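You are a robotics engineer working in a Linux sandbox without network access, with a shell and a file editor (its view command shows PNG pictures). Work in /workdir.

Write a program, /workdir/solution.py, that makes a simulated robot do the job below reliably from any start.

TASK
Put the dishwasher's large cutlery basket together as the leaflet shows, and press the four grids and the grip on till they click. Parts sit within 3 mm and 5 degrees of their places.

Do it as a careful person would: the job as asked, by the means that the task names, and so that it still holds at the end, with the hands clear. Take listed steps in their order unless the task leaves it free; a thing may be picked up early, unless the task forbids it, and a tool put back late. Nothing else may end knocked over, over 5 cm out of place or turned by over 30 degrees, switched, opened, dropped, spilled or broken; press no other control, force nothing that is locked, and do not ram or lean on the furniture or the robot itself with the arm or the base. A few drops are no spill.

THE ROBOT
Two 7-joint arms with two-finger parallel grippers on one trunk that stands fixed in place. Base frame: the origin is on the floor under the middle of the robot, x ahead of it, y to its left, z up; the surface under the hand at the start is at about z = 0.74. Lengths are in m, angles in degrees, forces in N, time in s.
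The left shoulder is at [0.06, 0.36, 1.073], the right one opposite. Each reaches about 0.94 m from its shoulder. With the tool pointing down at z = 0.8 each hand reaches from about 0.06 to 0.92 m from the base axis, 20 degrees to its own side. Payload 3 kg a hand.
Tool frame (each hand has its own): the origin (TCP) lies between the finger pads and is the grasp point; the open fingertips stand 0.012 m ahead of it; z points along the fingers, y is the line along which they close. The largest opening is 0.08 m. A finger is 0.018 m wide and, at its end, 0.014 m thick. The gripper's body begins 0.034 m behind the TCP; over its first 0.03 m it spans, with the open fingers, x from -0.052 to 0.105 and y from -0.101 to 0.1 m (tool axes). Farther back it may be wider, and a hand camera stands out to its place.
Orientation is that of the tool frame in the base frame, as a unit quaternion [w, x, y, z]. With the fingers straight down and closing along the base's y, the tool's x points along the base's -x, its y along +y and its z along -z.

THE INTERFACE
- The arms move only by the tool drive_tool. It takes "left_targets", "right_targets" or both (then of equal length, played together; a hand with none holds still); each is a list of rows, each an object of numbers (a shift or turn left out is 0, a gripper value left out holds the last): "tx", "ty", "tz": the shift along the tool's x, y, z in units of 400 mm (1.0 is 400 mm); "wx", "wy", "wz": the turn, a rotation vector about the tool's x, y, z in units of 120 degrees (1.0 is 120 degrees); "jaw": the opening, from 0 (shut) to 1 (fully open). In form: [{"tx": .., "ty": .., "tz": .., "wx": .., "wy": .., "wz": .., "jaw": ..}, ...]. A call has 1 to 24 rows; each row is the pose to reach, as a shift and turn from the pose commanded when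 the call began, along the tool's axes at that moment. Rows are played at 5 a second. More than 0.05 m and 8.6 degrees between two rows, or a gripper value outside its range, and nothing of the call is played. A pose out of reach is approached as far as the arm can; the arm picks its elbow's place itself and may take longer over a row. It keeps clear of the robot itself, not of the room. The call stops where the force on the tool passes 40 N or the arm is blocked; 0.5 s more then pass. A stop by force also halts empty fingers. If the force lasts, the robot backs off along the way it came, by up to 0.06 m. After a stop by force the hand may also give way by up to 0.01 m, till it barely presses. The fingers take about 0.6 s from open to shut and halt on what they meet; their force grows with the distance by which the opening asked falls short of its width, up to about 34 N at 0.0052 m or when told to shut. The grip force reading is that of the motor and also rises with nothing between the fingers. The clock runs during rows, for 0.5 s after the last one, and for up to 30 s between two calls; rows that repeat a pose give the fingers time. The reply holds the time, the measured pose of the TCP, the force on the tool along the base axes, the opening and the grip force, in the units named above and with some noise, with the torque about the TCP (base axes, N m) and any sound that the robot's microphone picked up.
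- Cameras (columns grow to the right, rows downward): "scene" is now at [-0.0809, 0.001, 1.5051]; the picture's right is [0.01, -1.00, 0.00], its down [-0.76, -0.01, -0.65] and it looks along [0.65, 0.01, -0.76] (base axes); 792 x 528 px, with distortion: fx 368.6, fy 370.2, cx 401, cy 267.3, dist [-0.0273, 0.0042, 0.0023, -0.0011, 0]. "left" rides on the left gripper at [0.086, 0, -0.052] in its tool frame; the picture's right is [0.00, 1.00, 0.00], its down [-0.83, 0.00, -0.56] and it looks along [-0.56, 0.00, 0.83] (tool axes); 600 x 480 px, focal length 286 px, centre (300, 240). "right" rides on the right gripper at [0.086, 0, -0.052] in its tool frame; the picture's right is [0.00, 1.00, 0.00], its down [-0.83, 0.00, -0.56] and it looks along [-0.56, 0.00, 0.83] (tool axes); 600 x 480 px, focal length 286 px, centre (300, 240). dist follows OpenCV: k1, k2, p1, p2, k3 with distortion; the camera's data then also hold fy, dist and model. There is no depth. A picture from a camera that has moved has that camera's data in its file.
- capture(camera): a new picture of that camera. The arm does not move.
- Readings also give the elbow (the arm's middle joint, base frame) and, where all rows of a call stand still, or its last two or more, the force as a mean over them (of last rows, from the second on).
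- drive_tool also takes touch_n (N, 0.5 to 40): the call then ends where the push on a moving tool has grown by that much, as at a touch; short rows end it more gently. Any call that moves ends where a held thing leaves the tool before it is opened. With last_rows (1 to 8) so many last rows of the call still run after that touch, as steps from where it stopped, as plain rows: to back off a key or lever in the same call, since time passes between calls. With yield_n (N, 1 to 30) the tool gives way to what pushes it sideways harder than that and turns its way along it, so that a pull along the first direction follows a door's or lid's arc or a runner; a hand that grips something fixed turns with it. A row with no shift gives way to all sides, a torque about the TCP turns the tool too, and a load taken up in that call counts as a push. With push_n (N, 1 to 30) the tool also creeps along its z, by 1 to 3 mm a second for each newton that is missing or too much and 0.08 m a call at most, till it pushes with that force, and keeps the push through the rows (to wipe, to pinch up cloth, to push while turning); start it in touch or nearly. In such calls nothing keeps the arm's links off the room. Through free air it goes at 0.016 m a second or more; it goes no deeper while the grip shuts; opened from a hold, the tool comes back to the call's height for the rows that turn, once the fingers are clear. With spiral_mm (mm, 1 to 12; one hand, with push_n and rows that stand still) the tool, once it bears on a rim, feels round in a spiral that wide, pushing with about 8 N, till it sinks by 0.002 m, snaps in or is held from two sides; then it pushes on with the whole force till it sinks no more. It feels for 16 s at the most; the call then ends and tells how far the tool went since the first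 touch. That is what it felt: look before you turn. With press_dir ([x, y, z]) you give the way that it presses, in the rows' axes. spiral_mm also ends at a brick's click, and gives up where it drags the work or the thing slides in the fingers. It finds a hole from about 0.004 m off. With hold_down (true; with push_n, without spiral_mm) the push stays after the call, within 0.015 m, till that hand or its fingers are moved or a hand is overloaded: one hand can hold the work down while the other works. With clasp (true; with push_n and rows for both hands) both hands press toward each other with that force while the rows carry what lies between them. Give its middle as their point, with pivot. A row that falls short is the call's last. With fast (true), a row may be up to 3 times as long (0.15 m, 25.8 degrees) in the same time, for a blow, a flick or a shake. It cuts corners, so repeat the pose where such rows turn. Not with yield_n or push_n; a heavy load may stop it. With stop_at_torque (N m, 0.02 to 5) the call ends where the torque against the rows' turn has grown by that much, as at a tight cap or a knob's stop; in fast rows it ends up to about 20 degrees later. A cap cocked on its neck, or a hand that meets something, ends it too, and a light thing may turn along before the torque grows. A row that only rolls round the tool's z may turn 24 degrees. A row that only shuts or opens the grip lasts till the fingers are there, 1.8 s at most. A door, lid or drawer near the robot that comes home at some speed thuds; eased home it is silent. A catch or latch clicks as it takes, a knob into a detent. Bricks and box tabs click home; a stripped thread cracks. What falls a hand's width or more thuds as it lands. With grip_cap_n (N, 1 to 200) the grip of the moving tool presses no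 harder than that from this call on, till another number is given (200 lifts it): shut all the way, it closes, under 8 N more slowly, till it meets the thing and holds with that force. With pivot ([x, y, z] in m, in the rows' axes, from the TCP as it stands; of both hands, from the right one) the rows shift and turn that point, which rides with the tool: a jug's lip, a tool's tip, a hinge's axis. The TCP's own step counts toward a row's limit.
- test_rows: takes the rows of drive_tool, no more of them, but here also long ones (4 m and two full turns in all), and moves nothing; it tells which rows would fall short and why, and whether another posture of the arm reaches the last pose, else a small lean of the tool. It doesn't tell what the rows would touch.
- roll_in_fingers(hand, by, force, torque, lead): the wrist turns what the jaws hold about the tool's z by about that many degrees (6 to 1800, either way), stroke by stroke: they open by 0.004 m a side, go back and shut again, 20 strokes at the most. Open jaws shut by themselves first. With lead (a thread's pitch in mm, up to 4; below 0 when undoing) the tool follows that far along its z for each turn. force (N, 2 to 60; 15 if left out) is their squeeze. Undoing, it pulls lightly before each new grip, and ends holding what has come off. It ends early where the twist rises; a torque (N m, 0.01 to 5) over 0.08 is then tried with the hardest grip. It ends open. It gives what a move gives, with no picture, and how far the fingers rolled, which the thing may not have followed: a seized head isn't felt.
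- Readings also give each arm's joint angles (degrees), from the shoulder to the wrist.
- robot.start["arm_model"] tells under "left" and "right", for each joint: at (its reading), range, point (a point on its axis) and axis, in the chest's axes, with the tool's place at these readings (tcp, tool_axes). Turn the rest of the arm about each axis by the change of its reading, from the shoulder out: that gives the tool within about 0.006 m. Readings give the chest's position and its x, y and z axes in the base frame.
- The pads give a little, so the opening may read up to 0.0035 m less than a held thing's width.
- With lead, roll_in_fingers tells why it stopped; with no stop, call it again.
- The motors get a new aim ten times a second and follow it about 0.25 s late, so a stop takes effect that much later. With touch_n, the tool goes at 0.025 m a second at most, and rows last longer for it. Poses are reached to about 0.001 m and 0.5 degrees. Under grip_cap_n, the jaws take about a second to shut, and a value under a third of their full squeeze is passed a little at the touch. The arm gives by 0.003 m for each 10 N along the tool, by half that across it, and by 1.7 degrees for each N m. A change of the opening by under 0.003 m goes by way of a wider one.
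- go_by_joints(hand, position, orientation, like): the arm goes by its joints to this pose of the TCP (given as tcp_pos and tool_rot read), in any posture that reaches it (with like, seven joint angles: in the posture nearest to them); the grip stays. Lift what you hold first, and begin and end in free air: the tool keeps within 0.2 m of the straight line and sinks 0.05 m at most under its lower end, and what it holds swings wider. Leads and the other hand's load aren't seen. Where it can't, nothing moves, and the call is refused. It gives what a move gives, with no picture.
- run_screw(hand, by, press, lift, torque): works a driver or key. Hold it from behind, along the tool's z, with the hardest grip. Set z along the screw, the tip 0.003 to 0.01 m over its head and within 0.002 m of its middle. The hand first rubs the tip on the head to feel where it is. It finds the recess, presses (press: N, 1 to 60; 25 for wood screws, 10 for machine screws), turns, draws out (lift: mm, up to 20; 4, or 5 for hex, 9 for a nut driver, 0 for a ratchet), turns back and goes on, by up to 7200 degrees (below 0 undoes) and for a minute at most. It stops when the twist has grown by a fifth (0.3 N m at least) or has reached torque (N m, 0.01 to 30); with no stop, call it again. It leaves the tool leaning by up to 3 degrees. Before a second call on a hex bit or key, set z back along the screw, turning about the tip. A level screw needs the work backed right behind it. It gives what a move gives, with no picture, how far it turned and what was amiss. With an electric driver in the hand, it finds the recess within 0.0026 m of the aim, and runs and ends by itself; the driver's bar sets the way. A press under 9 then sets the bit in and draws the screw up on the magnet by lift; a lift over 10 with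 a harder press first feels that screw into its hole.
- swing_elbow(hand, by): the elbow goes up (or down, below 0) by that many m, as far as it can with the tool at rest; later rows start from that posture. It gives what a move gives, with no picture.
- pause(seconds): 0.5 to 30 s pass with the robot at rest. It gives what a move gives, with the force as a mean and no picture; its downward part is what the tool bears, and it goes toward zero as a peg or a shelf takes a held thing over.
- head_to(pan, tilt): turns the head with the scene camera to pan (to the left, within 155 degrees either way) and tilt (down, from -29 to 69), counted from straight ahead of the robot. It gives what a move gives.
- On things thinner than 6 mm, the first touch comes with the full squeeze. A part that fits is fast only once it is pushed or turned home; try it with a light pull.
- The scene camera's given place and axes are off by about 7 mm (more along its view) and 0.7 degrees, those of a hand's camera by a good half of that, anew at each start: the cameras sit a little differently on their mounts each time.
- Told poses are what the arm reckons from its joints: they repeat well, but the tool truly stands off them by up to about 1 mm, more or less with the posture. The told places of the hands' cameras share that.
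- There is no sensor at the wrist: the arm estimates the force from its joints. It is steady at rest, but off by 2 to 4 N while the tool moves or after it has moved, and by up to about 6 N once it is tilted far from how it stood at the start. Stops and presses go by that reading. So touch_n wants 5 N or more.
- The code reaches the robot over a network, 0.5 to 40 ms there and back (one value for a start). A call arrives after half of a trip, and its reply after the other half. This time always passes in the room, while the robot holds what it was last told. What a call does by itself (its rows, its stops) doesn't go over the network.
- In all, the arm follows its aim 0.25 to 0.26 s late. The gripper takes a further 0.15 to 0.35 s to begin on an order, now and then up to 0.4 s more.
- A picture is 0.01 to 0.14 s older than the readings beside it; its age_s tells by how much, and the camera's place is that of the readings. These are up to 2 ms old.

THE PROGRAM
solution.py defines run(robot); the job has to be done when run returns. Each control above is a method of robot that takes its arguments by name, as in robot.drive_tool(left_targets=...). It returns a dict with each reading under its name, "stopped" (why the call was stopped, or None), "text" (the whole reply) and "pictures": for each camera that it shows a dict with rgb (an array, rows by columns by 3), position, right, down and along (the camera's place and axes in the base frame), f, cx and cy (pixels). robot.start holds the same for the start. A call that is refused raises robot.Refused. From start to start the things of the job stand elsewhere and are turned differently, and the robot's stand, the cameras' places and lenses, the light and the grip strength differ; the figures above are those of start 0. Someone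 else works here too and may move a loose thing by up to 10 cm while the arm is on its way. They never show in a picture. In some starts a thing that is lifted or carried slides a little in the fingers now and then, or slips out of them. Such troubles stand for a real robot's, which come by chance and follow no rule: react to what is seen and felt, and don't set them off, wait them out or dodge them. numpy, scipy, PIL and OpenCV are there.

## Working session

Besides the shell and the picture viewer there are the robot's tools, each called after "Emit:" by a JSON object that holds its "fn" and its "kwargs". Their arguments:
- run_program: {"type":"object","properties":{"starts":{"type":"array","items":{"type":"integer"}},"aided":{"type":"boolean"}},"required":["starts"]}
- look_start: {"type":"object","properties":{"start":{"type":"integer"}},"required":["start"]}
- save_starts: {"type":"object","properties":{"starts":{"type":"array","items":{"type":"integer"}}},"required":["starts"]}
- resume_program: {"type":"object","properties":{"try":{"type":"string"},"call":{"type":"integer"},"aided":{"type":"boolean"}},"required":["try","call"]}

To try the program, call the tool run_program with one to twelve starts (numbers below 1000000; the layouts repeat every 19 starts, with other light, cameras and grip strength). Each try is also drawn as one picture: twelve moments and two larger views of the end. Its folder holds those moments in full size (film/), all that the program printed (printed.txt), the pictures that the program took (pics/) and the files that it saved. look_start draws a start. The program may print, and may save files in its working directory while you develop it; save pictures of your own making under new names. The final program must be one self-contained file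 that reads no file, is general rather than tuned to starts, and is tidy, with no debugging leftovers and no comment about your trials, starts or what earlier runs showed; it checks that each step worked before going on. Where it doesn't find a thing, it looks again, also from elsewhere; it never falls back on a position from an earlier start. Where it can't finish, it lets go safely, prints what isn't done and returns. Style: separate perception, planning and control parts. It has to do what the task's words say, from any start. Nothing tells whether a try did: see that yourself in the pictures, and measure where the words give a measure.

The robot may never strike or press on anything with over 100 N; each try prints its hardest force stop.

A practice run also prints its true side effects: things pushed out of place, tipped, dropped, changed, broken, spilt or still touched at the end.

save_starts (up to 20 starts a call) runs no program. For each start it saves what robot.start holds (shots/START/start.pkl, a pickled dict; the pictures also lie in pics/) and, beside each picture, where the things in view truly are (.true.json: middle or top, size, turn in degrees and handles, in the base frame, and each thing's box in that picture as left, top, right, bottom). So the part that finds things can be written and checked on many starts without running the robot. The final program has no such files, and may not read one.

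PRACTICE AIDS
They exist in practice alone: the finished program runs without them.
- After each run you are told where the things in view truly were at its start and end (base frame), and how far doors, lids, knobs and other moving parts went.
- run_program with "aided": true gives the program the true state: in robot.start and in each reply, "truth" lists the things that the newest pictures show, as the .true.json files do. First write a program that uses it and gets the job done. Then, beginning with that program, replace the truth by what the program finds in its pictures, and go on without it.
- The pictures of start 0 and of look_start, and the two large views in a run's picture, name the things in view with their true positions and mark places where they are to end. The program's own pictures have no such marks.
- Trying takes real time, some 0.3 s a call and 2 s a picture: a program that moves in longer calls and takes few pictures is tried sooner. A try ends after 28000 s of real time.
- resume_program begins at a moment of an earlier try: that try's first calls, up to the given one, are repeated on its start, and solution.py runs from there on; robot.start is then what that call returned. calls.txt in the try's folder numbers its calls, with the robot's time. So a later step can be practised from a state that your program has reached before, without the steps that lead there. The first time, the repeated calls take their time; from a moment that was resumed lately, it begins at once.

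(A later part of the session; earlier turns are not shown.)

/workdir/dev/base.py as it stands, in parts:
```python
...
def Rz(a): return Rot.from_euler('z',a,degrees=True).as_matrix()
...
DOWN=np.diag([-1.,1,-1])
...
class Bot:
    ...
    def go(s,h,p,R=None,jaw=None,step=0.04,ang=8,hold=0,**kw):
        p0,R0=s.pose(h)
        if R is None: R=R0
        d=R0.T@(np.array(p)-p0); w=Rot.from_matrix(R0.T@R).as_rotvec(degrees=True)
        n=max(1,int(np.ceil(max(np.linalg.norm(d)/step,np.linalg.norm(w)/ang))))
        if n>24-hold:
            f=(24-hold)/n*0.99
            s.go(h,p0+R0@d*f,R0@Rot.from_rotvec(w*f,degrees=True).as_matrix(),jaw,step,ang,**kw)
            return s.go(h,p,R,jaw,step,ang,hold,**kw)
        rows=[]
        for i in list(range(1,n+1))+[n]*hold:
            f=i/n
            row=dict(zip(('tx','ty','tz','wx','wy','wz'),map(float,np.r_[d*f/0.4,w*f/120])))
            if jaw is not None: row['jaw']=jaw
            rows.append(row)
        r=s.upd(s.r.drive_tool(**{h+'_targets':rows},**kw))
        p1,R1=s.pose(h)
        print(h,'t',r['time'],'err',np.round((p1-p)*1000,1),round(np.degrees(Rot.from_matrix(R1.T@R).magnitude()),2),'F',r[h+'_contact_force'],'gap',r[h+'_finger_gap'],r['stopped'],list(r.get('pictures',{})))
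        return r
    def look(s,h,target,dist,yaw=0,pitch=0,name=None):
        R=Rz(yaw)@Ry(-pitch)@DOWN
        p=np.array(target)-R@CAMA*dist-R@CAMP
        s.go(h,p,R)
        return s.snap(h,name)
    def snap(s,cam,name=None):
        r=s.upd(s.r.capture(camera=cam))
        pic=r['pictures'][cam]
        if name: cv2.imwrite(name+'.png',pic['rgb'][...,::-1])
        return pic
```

View /workdir/pics/leaf_all.png

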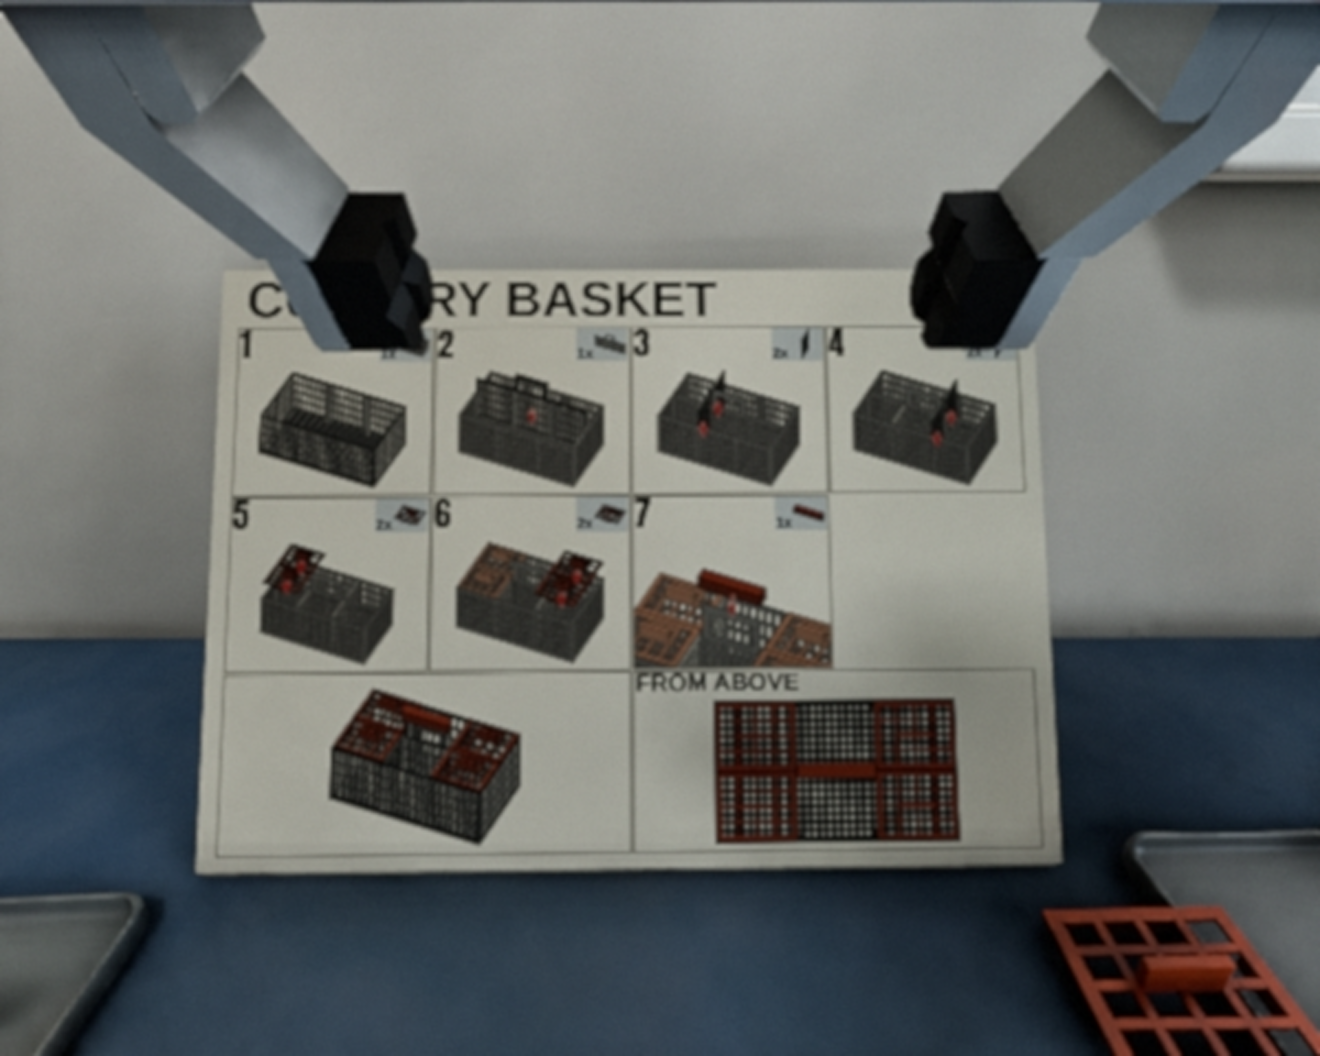

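View /workdir/pics/leaf_0.png

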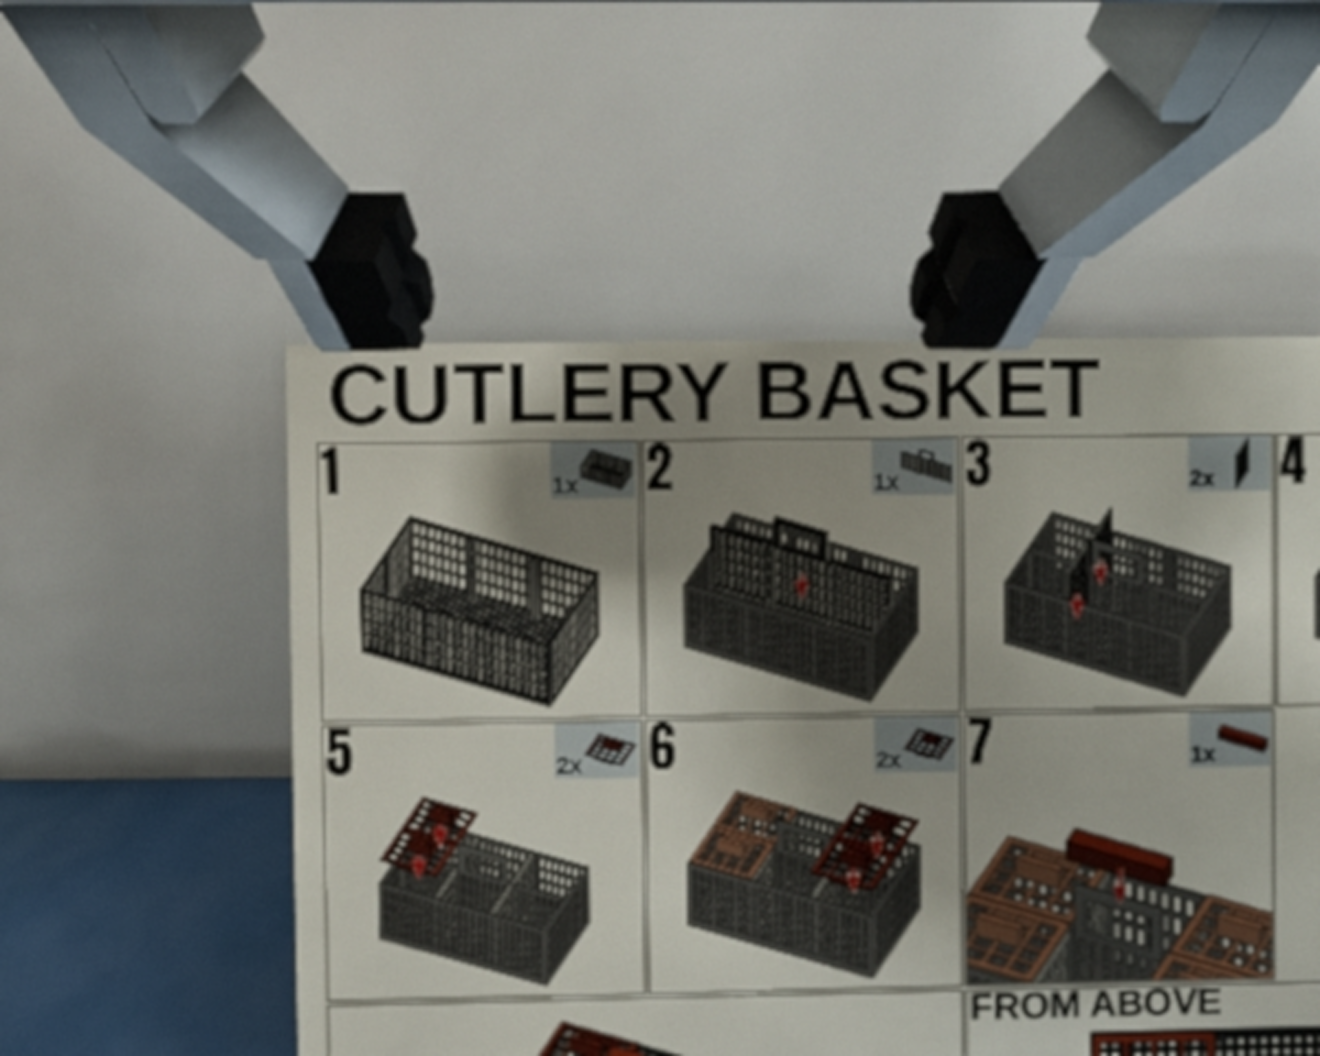

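View /workdir/pics/leaf_5.png

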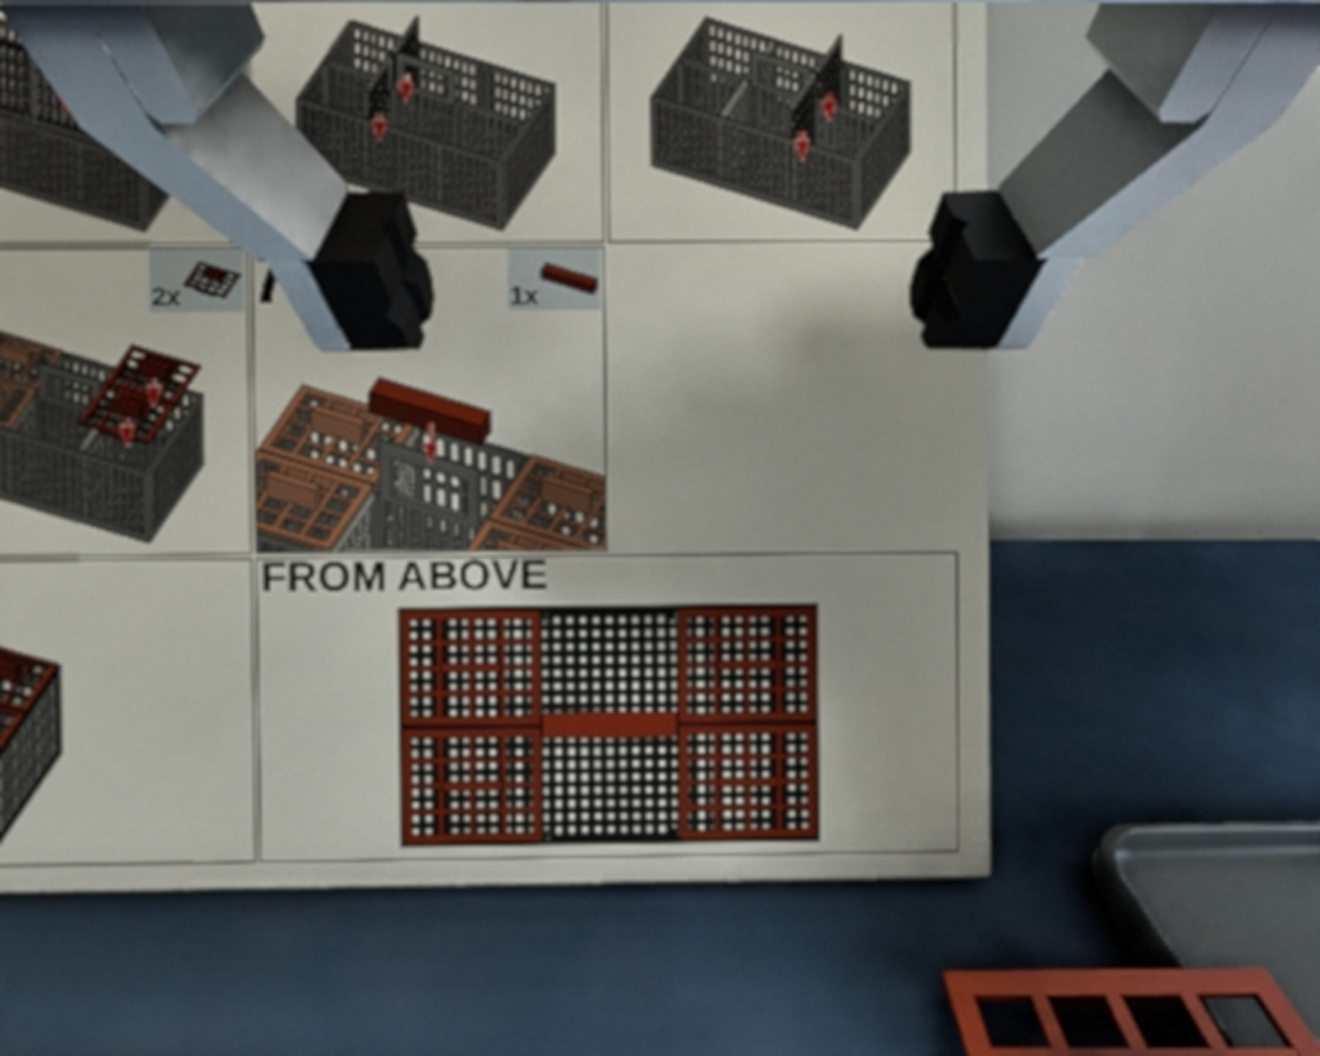

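View /workdir/runs/003_start0/film.png

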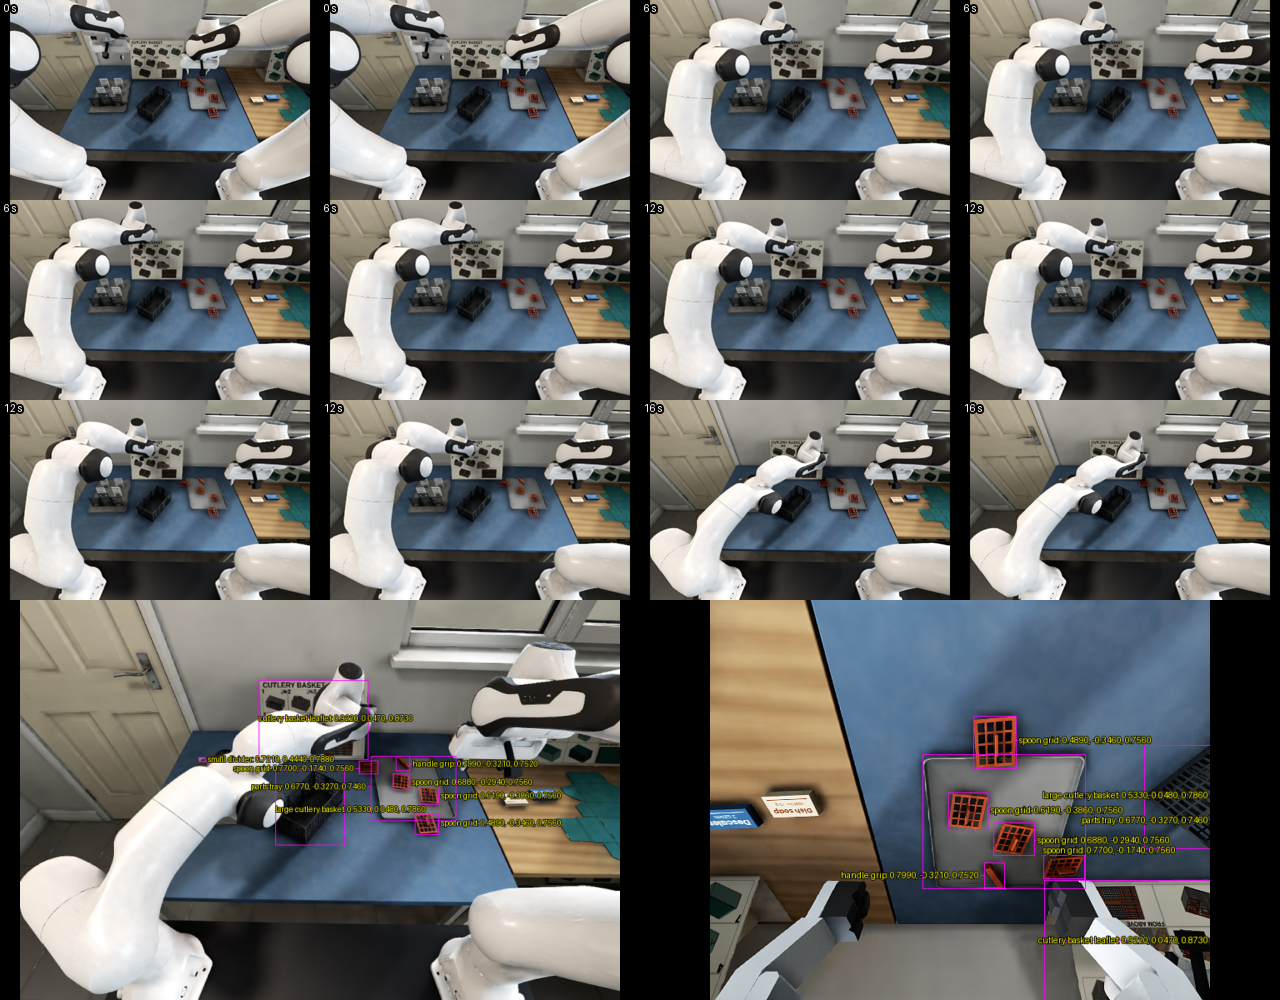

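```bash
cd /workdir/dev && python3 - <<'EOF'
s=open('base.py').read()
s=s.replace("""r['stopped'],list(r.get('pictures',{})))
""","""r['stopped'])
        extra=[l for l in r['text'].split('\\n') if not l.startswith(('left_','right_','time','chest','head pan')) and 'joints allow' not in l]
        if extra: print('   ',extra)
""")
s=s.replace("""        if name: cv2.imwrite(name+'.png',pic['rgb'][...,::-1])
""","""        if name:
            pickle.dump(dict(pic=pic,truth=s.truth,last={k:v for k,v in s.last.items() if k!='pictures'}),open(name+'.pkl','wb'))
""")
open('base.py','w').write(s)
EOF
cat > e2.py <<'EOF'
def run(robot):
    b=Bot(robot)
    b.go('right',[0.45,-0.45,1.05])
    B=np.array([0.533,0.048,0.832]); u=Rz(-33)[:,0]; v=Rz(-33)[:,1]
    b.look('left',B,0.2,-33,-34,'b_top')
    b.look('left',B+u*0.07,0.14,-33,-34,'b_top2')
    b.look('left',B+u*0.11-[0,0,0.02],0.16,-33,0,'b_end')
    b.look('left',B-[0,0,0.02],0.24,-33,0,'b_obl')
    b.look('left',B-v*0.06-[0,0,0.02],0.17,-123,0,'b_side')
    b.go('left',[0.5,0.3,1.0],DOWN)
    W=np.array([0.534,0.379,0.83])
    b.look('left',W,0.22,3,20,'w_front')
    b.look('left',W+[0,0,0.02],0.16,3,0,'w_obl')
    b.look('left',W+[0,0,0.04],0.15,3,-34,'w_top')
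    b.look('left',W+[0,0.0,0.02],0.2,-80,0,'w_end')
    D=np.array([0.631,0.329,0.80])
    b.look('left',D,0.17,3,0,'d_obl')
    b.look('left',D+[0.095,0,0],0.15,3,10,'d_obl2')
    b.look('left',D+[0.05,0.05,0.03],0.17,3,-34,'d_top')
    b.look('left',D+[0.095,0,-0.03],0.19,-50,5,'d_side')
    b.go('left',[0.5,0.4,1.05],DOWN)
    G=np.array([0.619,-0.386,0.755])
    b.look('right',G,0.14,-7,-34,'g_top')
    b.look('right',G,0.13,-7,0,'g_obl')
    b.look('right',G,0.16,-7,22,'g_end')
    b.look('right',G,0.16,83,22,'g_side')
    H=np.array([0.799,-0.321,0.755])
    b.look('right',H+[0,0,0.05],0.14,29,0)
    b.look('right',H,0.14,29,15,'h_end')
    b.look('right',H,0.14,-20,0,'h_obl')
    b.look('right',H,0.14,-61,10,'h_side')
    b.look('right',[0.489,-0.346,0.75],0.16,80,22,'g_tilt')
EOF
cat base.py e2.py > ../solution.py
cat > show.py <<'EOF'
import sys,pickle,cv2,numpy as np
def load(f): return pickle.load(open(f,'rb'))
if __name__=='__main__':
    d,out,sc,gam=sys.argv[1],sys.argv[2],float(sys.argv[3]),float(sys.argv[4])
    ims=[]
    for n in sys.argv[5:]:
        im=load(f'{d}/{n}.pkl')['pic']['rgb'][::-1,::-1,::-1]
        im=(255*(im/255.)**gam).astype(np.uint8)
        im=cv2.resize(im,None,fx=sc,fy=sc,interpolation=cv2.INTER_CUBIC)
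        cv2.putText(im,n,(5,20),0,0.7,(0,255,255),2); ims.append(im)
    c=1 if len(ims)==1 else (2 if len(ims)<=4 else 3)
    while len(ims)%c: ims.append(ims[0]*0)
    cv2.imwrite('/workdir/pics/'+out+'.png',np.vstack([np.hstack(ims[i:i+c]) for i in range(0,len(ims),c)]))
EOF
```

```text
(no output)
```

Emit:
{"fn": "run_program", "kwargs": {"starts": [0], "aided": true}}

```text
start 0: the program ran to its end; ended at 55 s after 47 calls; force stops 0; side effects: none; picture: runs/004_start0/film.png
truly, at the start (base frame, m): large cutlery basket middle [0.533, 0.048, 0.786], turned -33.0 degrees; handle wall middle [0.534, 0.379, 0.808], turned -87.0 degrees; small divider middle [0.626, 0.439, 0.788], turned -87.0 degrees; small divider middle [0.631, 0.329, 0.788], turned -87.0 degrees; small divider middle [0.721, 0.444, 0.788], turned -87.0 degrees; small divider middle [0.726, 0.334, 0.788], turned -87.0 degrees; spoon grid middle [0.77, -0.174, 0.756], turned -93.0 degrees; spoon grid middle [0.688, -0.294, 0.756], turned 169.0 degrees; spoon grid middle [0.619, -0.386, 0.756], turned -7.0 degrees; spoon grid middle [0.489, -0.346, 0.756], turned 5.0 degrees; handle grip middle [0.799, -0.321, 0.752], turned 29.0 degrees; parts tray middle [0.677, -0.327, 0.746], turned -89.0 degrees; parts tray middle [0.639, 0.385, 0.754], turned -87.0 degrees
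truly, at the end (base frame, m): large cutlery basket middle [0.533, 0.048, 0.786], turned -33.0 degrees; handle wall middle [0.534, 0.379, 0.808], turned -87.0 degrees; small divider middle [0.626, 0.439, 0.788], turned -87.0 degrees; small divider middle [0.631, 0.329, 0.788], turned -87.0 degrees; small divider middle [0.721, 0.444, 0.788], turned -87.0 degrees; small divider middle [0.726, 0.334, 0.788], turned -87.0 degrees; spoon grid middle [0.77, -0.174, 0.756], turned -93.0 degrees; spoon grid middle [0.688, -0.294, 0.756], turned 169.0 degrees; spoon grid middle [0.619, -0.386, 0.756], turned -7.0 degrees; spoon grid middle [0.489, -0.346, 0.756], turned 5.0 degrees; handle grip middle [0.799, -0.321, 0.752], turned 29.0 degrees; parts tray middle [0.677, -0.327, 0.746], turned -89.0 degrees; parts tray middle [0.639, 0.385, 0.754], turned -87.0 degrees
right t 2.2 err [-1.  -0.3 -0.4] 0.16 F [-0.1, 1.1, 0.3] gap 0.0801 None
left t 4.3 err [ 0.   0.2 -0.2] 0.16 F [1.8, -0.9, -0.3] gap 0.0801 None
left t 5.8 err [-2.2  1.5  1.2] 0.16 F [2.4, -2.2, -2.3] gap 0.0801 None
    ['left hand out of reach, approached as far as the arm can: row 3 (row 3: the arm is stretched; short by 0.004 m and 0.0 degrees)']
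left t 7.7 err [0.  0.2 0.4] 0.23 F [2.5, -0.2, 1.0] gap 0.0801 None
left t 9.4 err [-0.6  0.4 -0.3] 0.01 F [0.0, -2.5, 3.1] gap 0.0801 None
left t 12.4 err [-0.3 -0.5 -0.7] 0.12 F [2.6, -0.4, 0.8] gap 0.0801 None
left t 16.1 err [-0.2  0.   0.7] 0.2 F [-0.5, 0.1, 0.2] gap 0.0801 None
left t 17.3 err [0.5 0.6 0.7] 0.08 F [0.1, -0.4, -0.3] gap 0.0801 None
left t 18.4 err [-0.9 -0.3 -0.3] 0.43 F [2.4, -1.6, 1.9] gap 0.0801 None
left t 20.2 err [0.8 0.4 0.1] 0.37 F [-0.2, -1.6, -0.6] gap 0.0801 None
left t 23.1 err [0.2 0.4 0.1] 0.63 F [1.6, -1.0, 1.6] gap 0.0801 None
left t 25.9 err [ 0.1 -0.  -0.9] 0.65 F [1.2, -2.0, 1.7] gap 0.0801 None
left t 27.1 err [-0.1 -0.5  0.8] 0.27 F [0.3, -2.6, 3.4] gap 0.0801 None
left t 29.1 err [ 0.1  0.7 -0.5] 0.16 F [0.7, -2.5, 1.0] gap 0.0801 None
left t 31.7 err [-0.1 -0.4 -0.1] 0.49 F [0.2, -0.5, 1.9] gap 0.0801 None
left t 33.6 err [-0.3  1.3 -1.3] 0.62 F [0.1, -0.3, -0.2] gap 0.0801 None
right t 36.7 err [-0.2  0.1  0.6] 0.31 F [-0.4, 1.1, -0.4] gap 0.0801 None
right t 38.3 err [-0.7 -0.9  1.1] 0.43 F [-1.5, 1.0, -1.0] gap 0.0801 None
right t 40.2 err [ 0.9  1.1 -1.2] 0.33 F [-1.7, -0.2, 0.9] gap 0.0801 None
right t 43.4 err [0.4 0.2 0.6] 0.62 F [-1.6, 0.5, -2.2] gap 0.0801 None
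right t 45.7 err [ 0.5 -0.2 -0.8] 0.23 F [-1.5, 0.6, -1.5] gap 0.0801 None
right t 46.7 err [0.8 0.2 1.5] 0.44 F [-1.6, -0.4, 0.3] gap 0.0801 None
right t 48.7 err [-0.4 -0.6 -0.8] 0.23 F [-0.7, 0.4, -0.6] gap 0.0801 None
right t 50.4 err [ 0.5 -1.  -0. ] 0.2 F [-0.6, 1.1, -0.9] gap 0.0801 None
right t 54.6 err [-1.3 -0.2  0.9] 0.2 F [-0.5, 1.6, -2.1] gap 0.0801 None
```

```bash
cd /workdir/dev; python3 show.py ../runs/004_start0 a 1.4 0.55 b_top b_top2 b_end b_side;  python3 show.py ../runs/004_start0 b 1.4 0.6 w_front w_obl w_top w_end; python3 show.py ../runs/004_start0 c 1.4 0.9 d_obl d_obl2 d_top d_side; python3 show.py ../runs/004_start0 d 1.4 0.8 g_top g_obl g_end g_side; python3 show.py ../runs/004_start0 e 1.4 0.8 h_end h_obl h_side g_tilt
```

```text
(no output)
```

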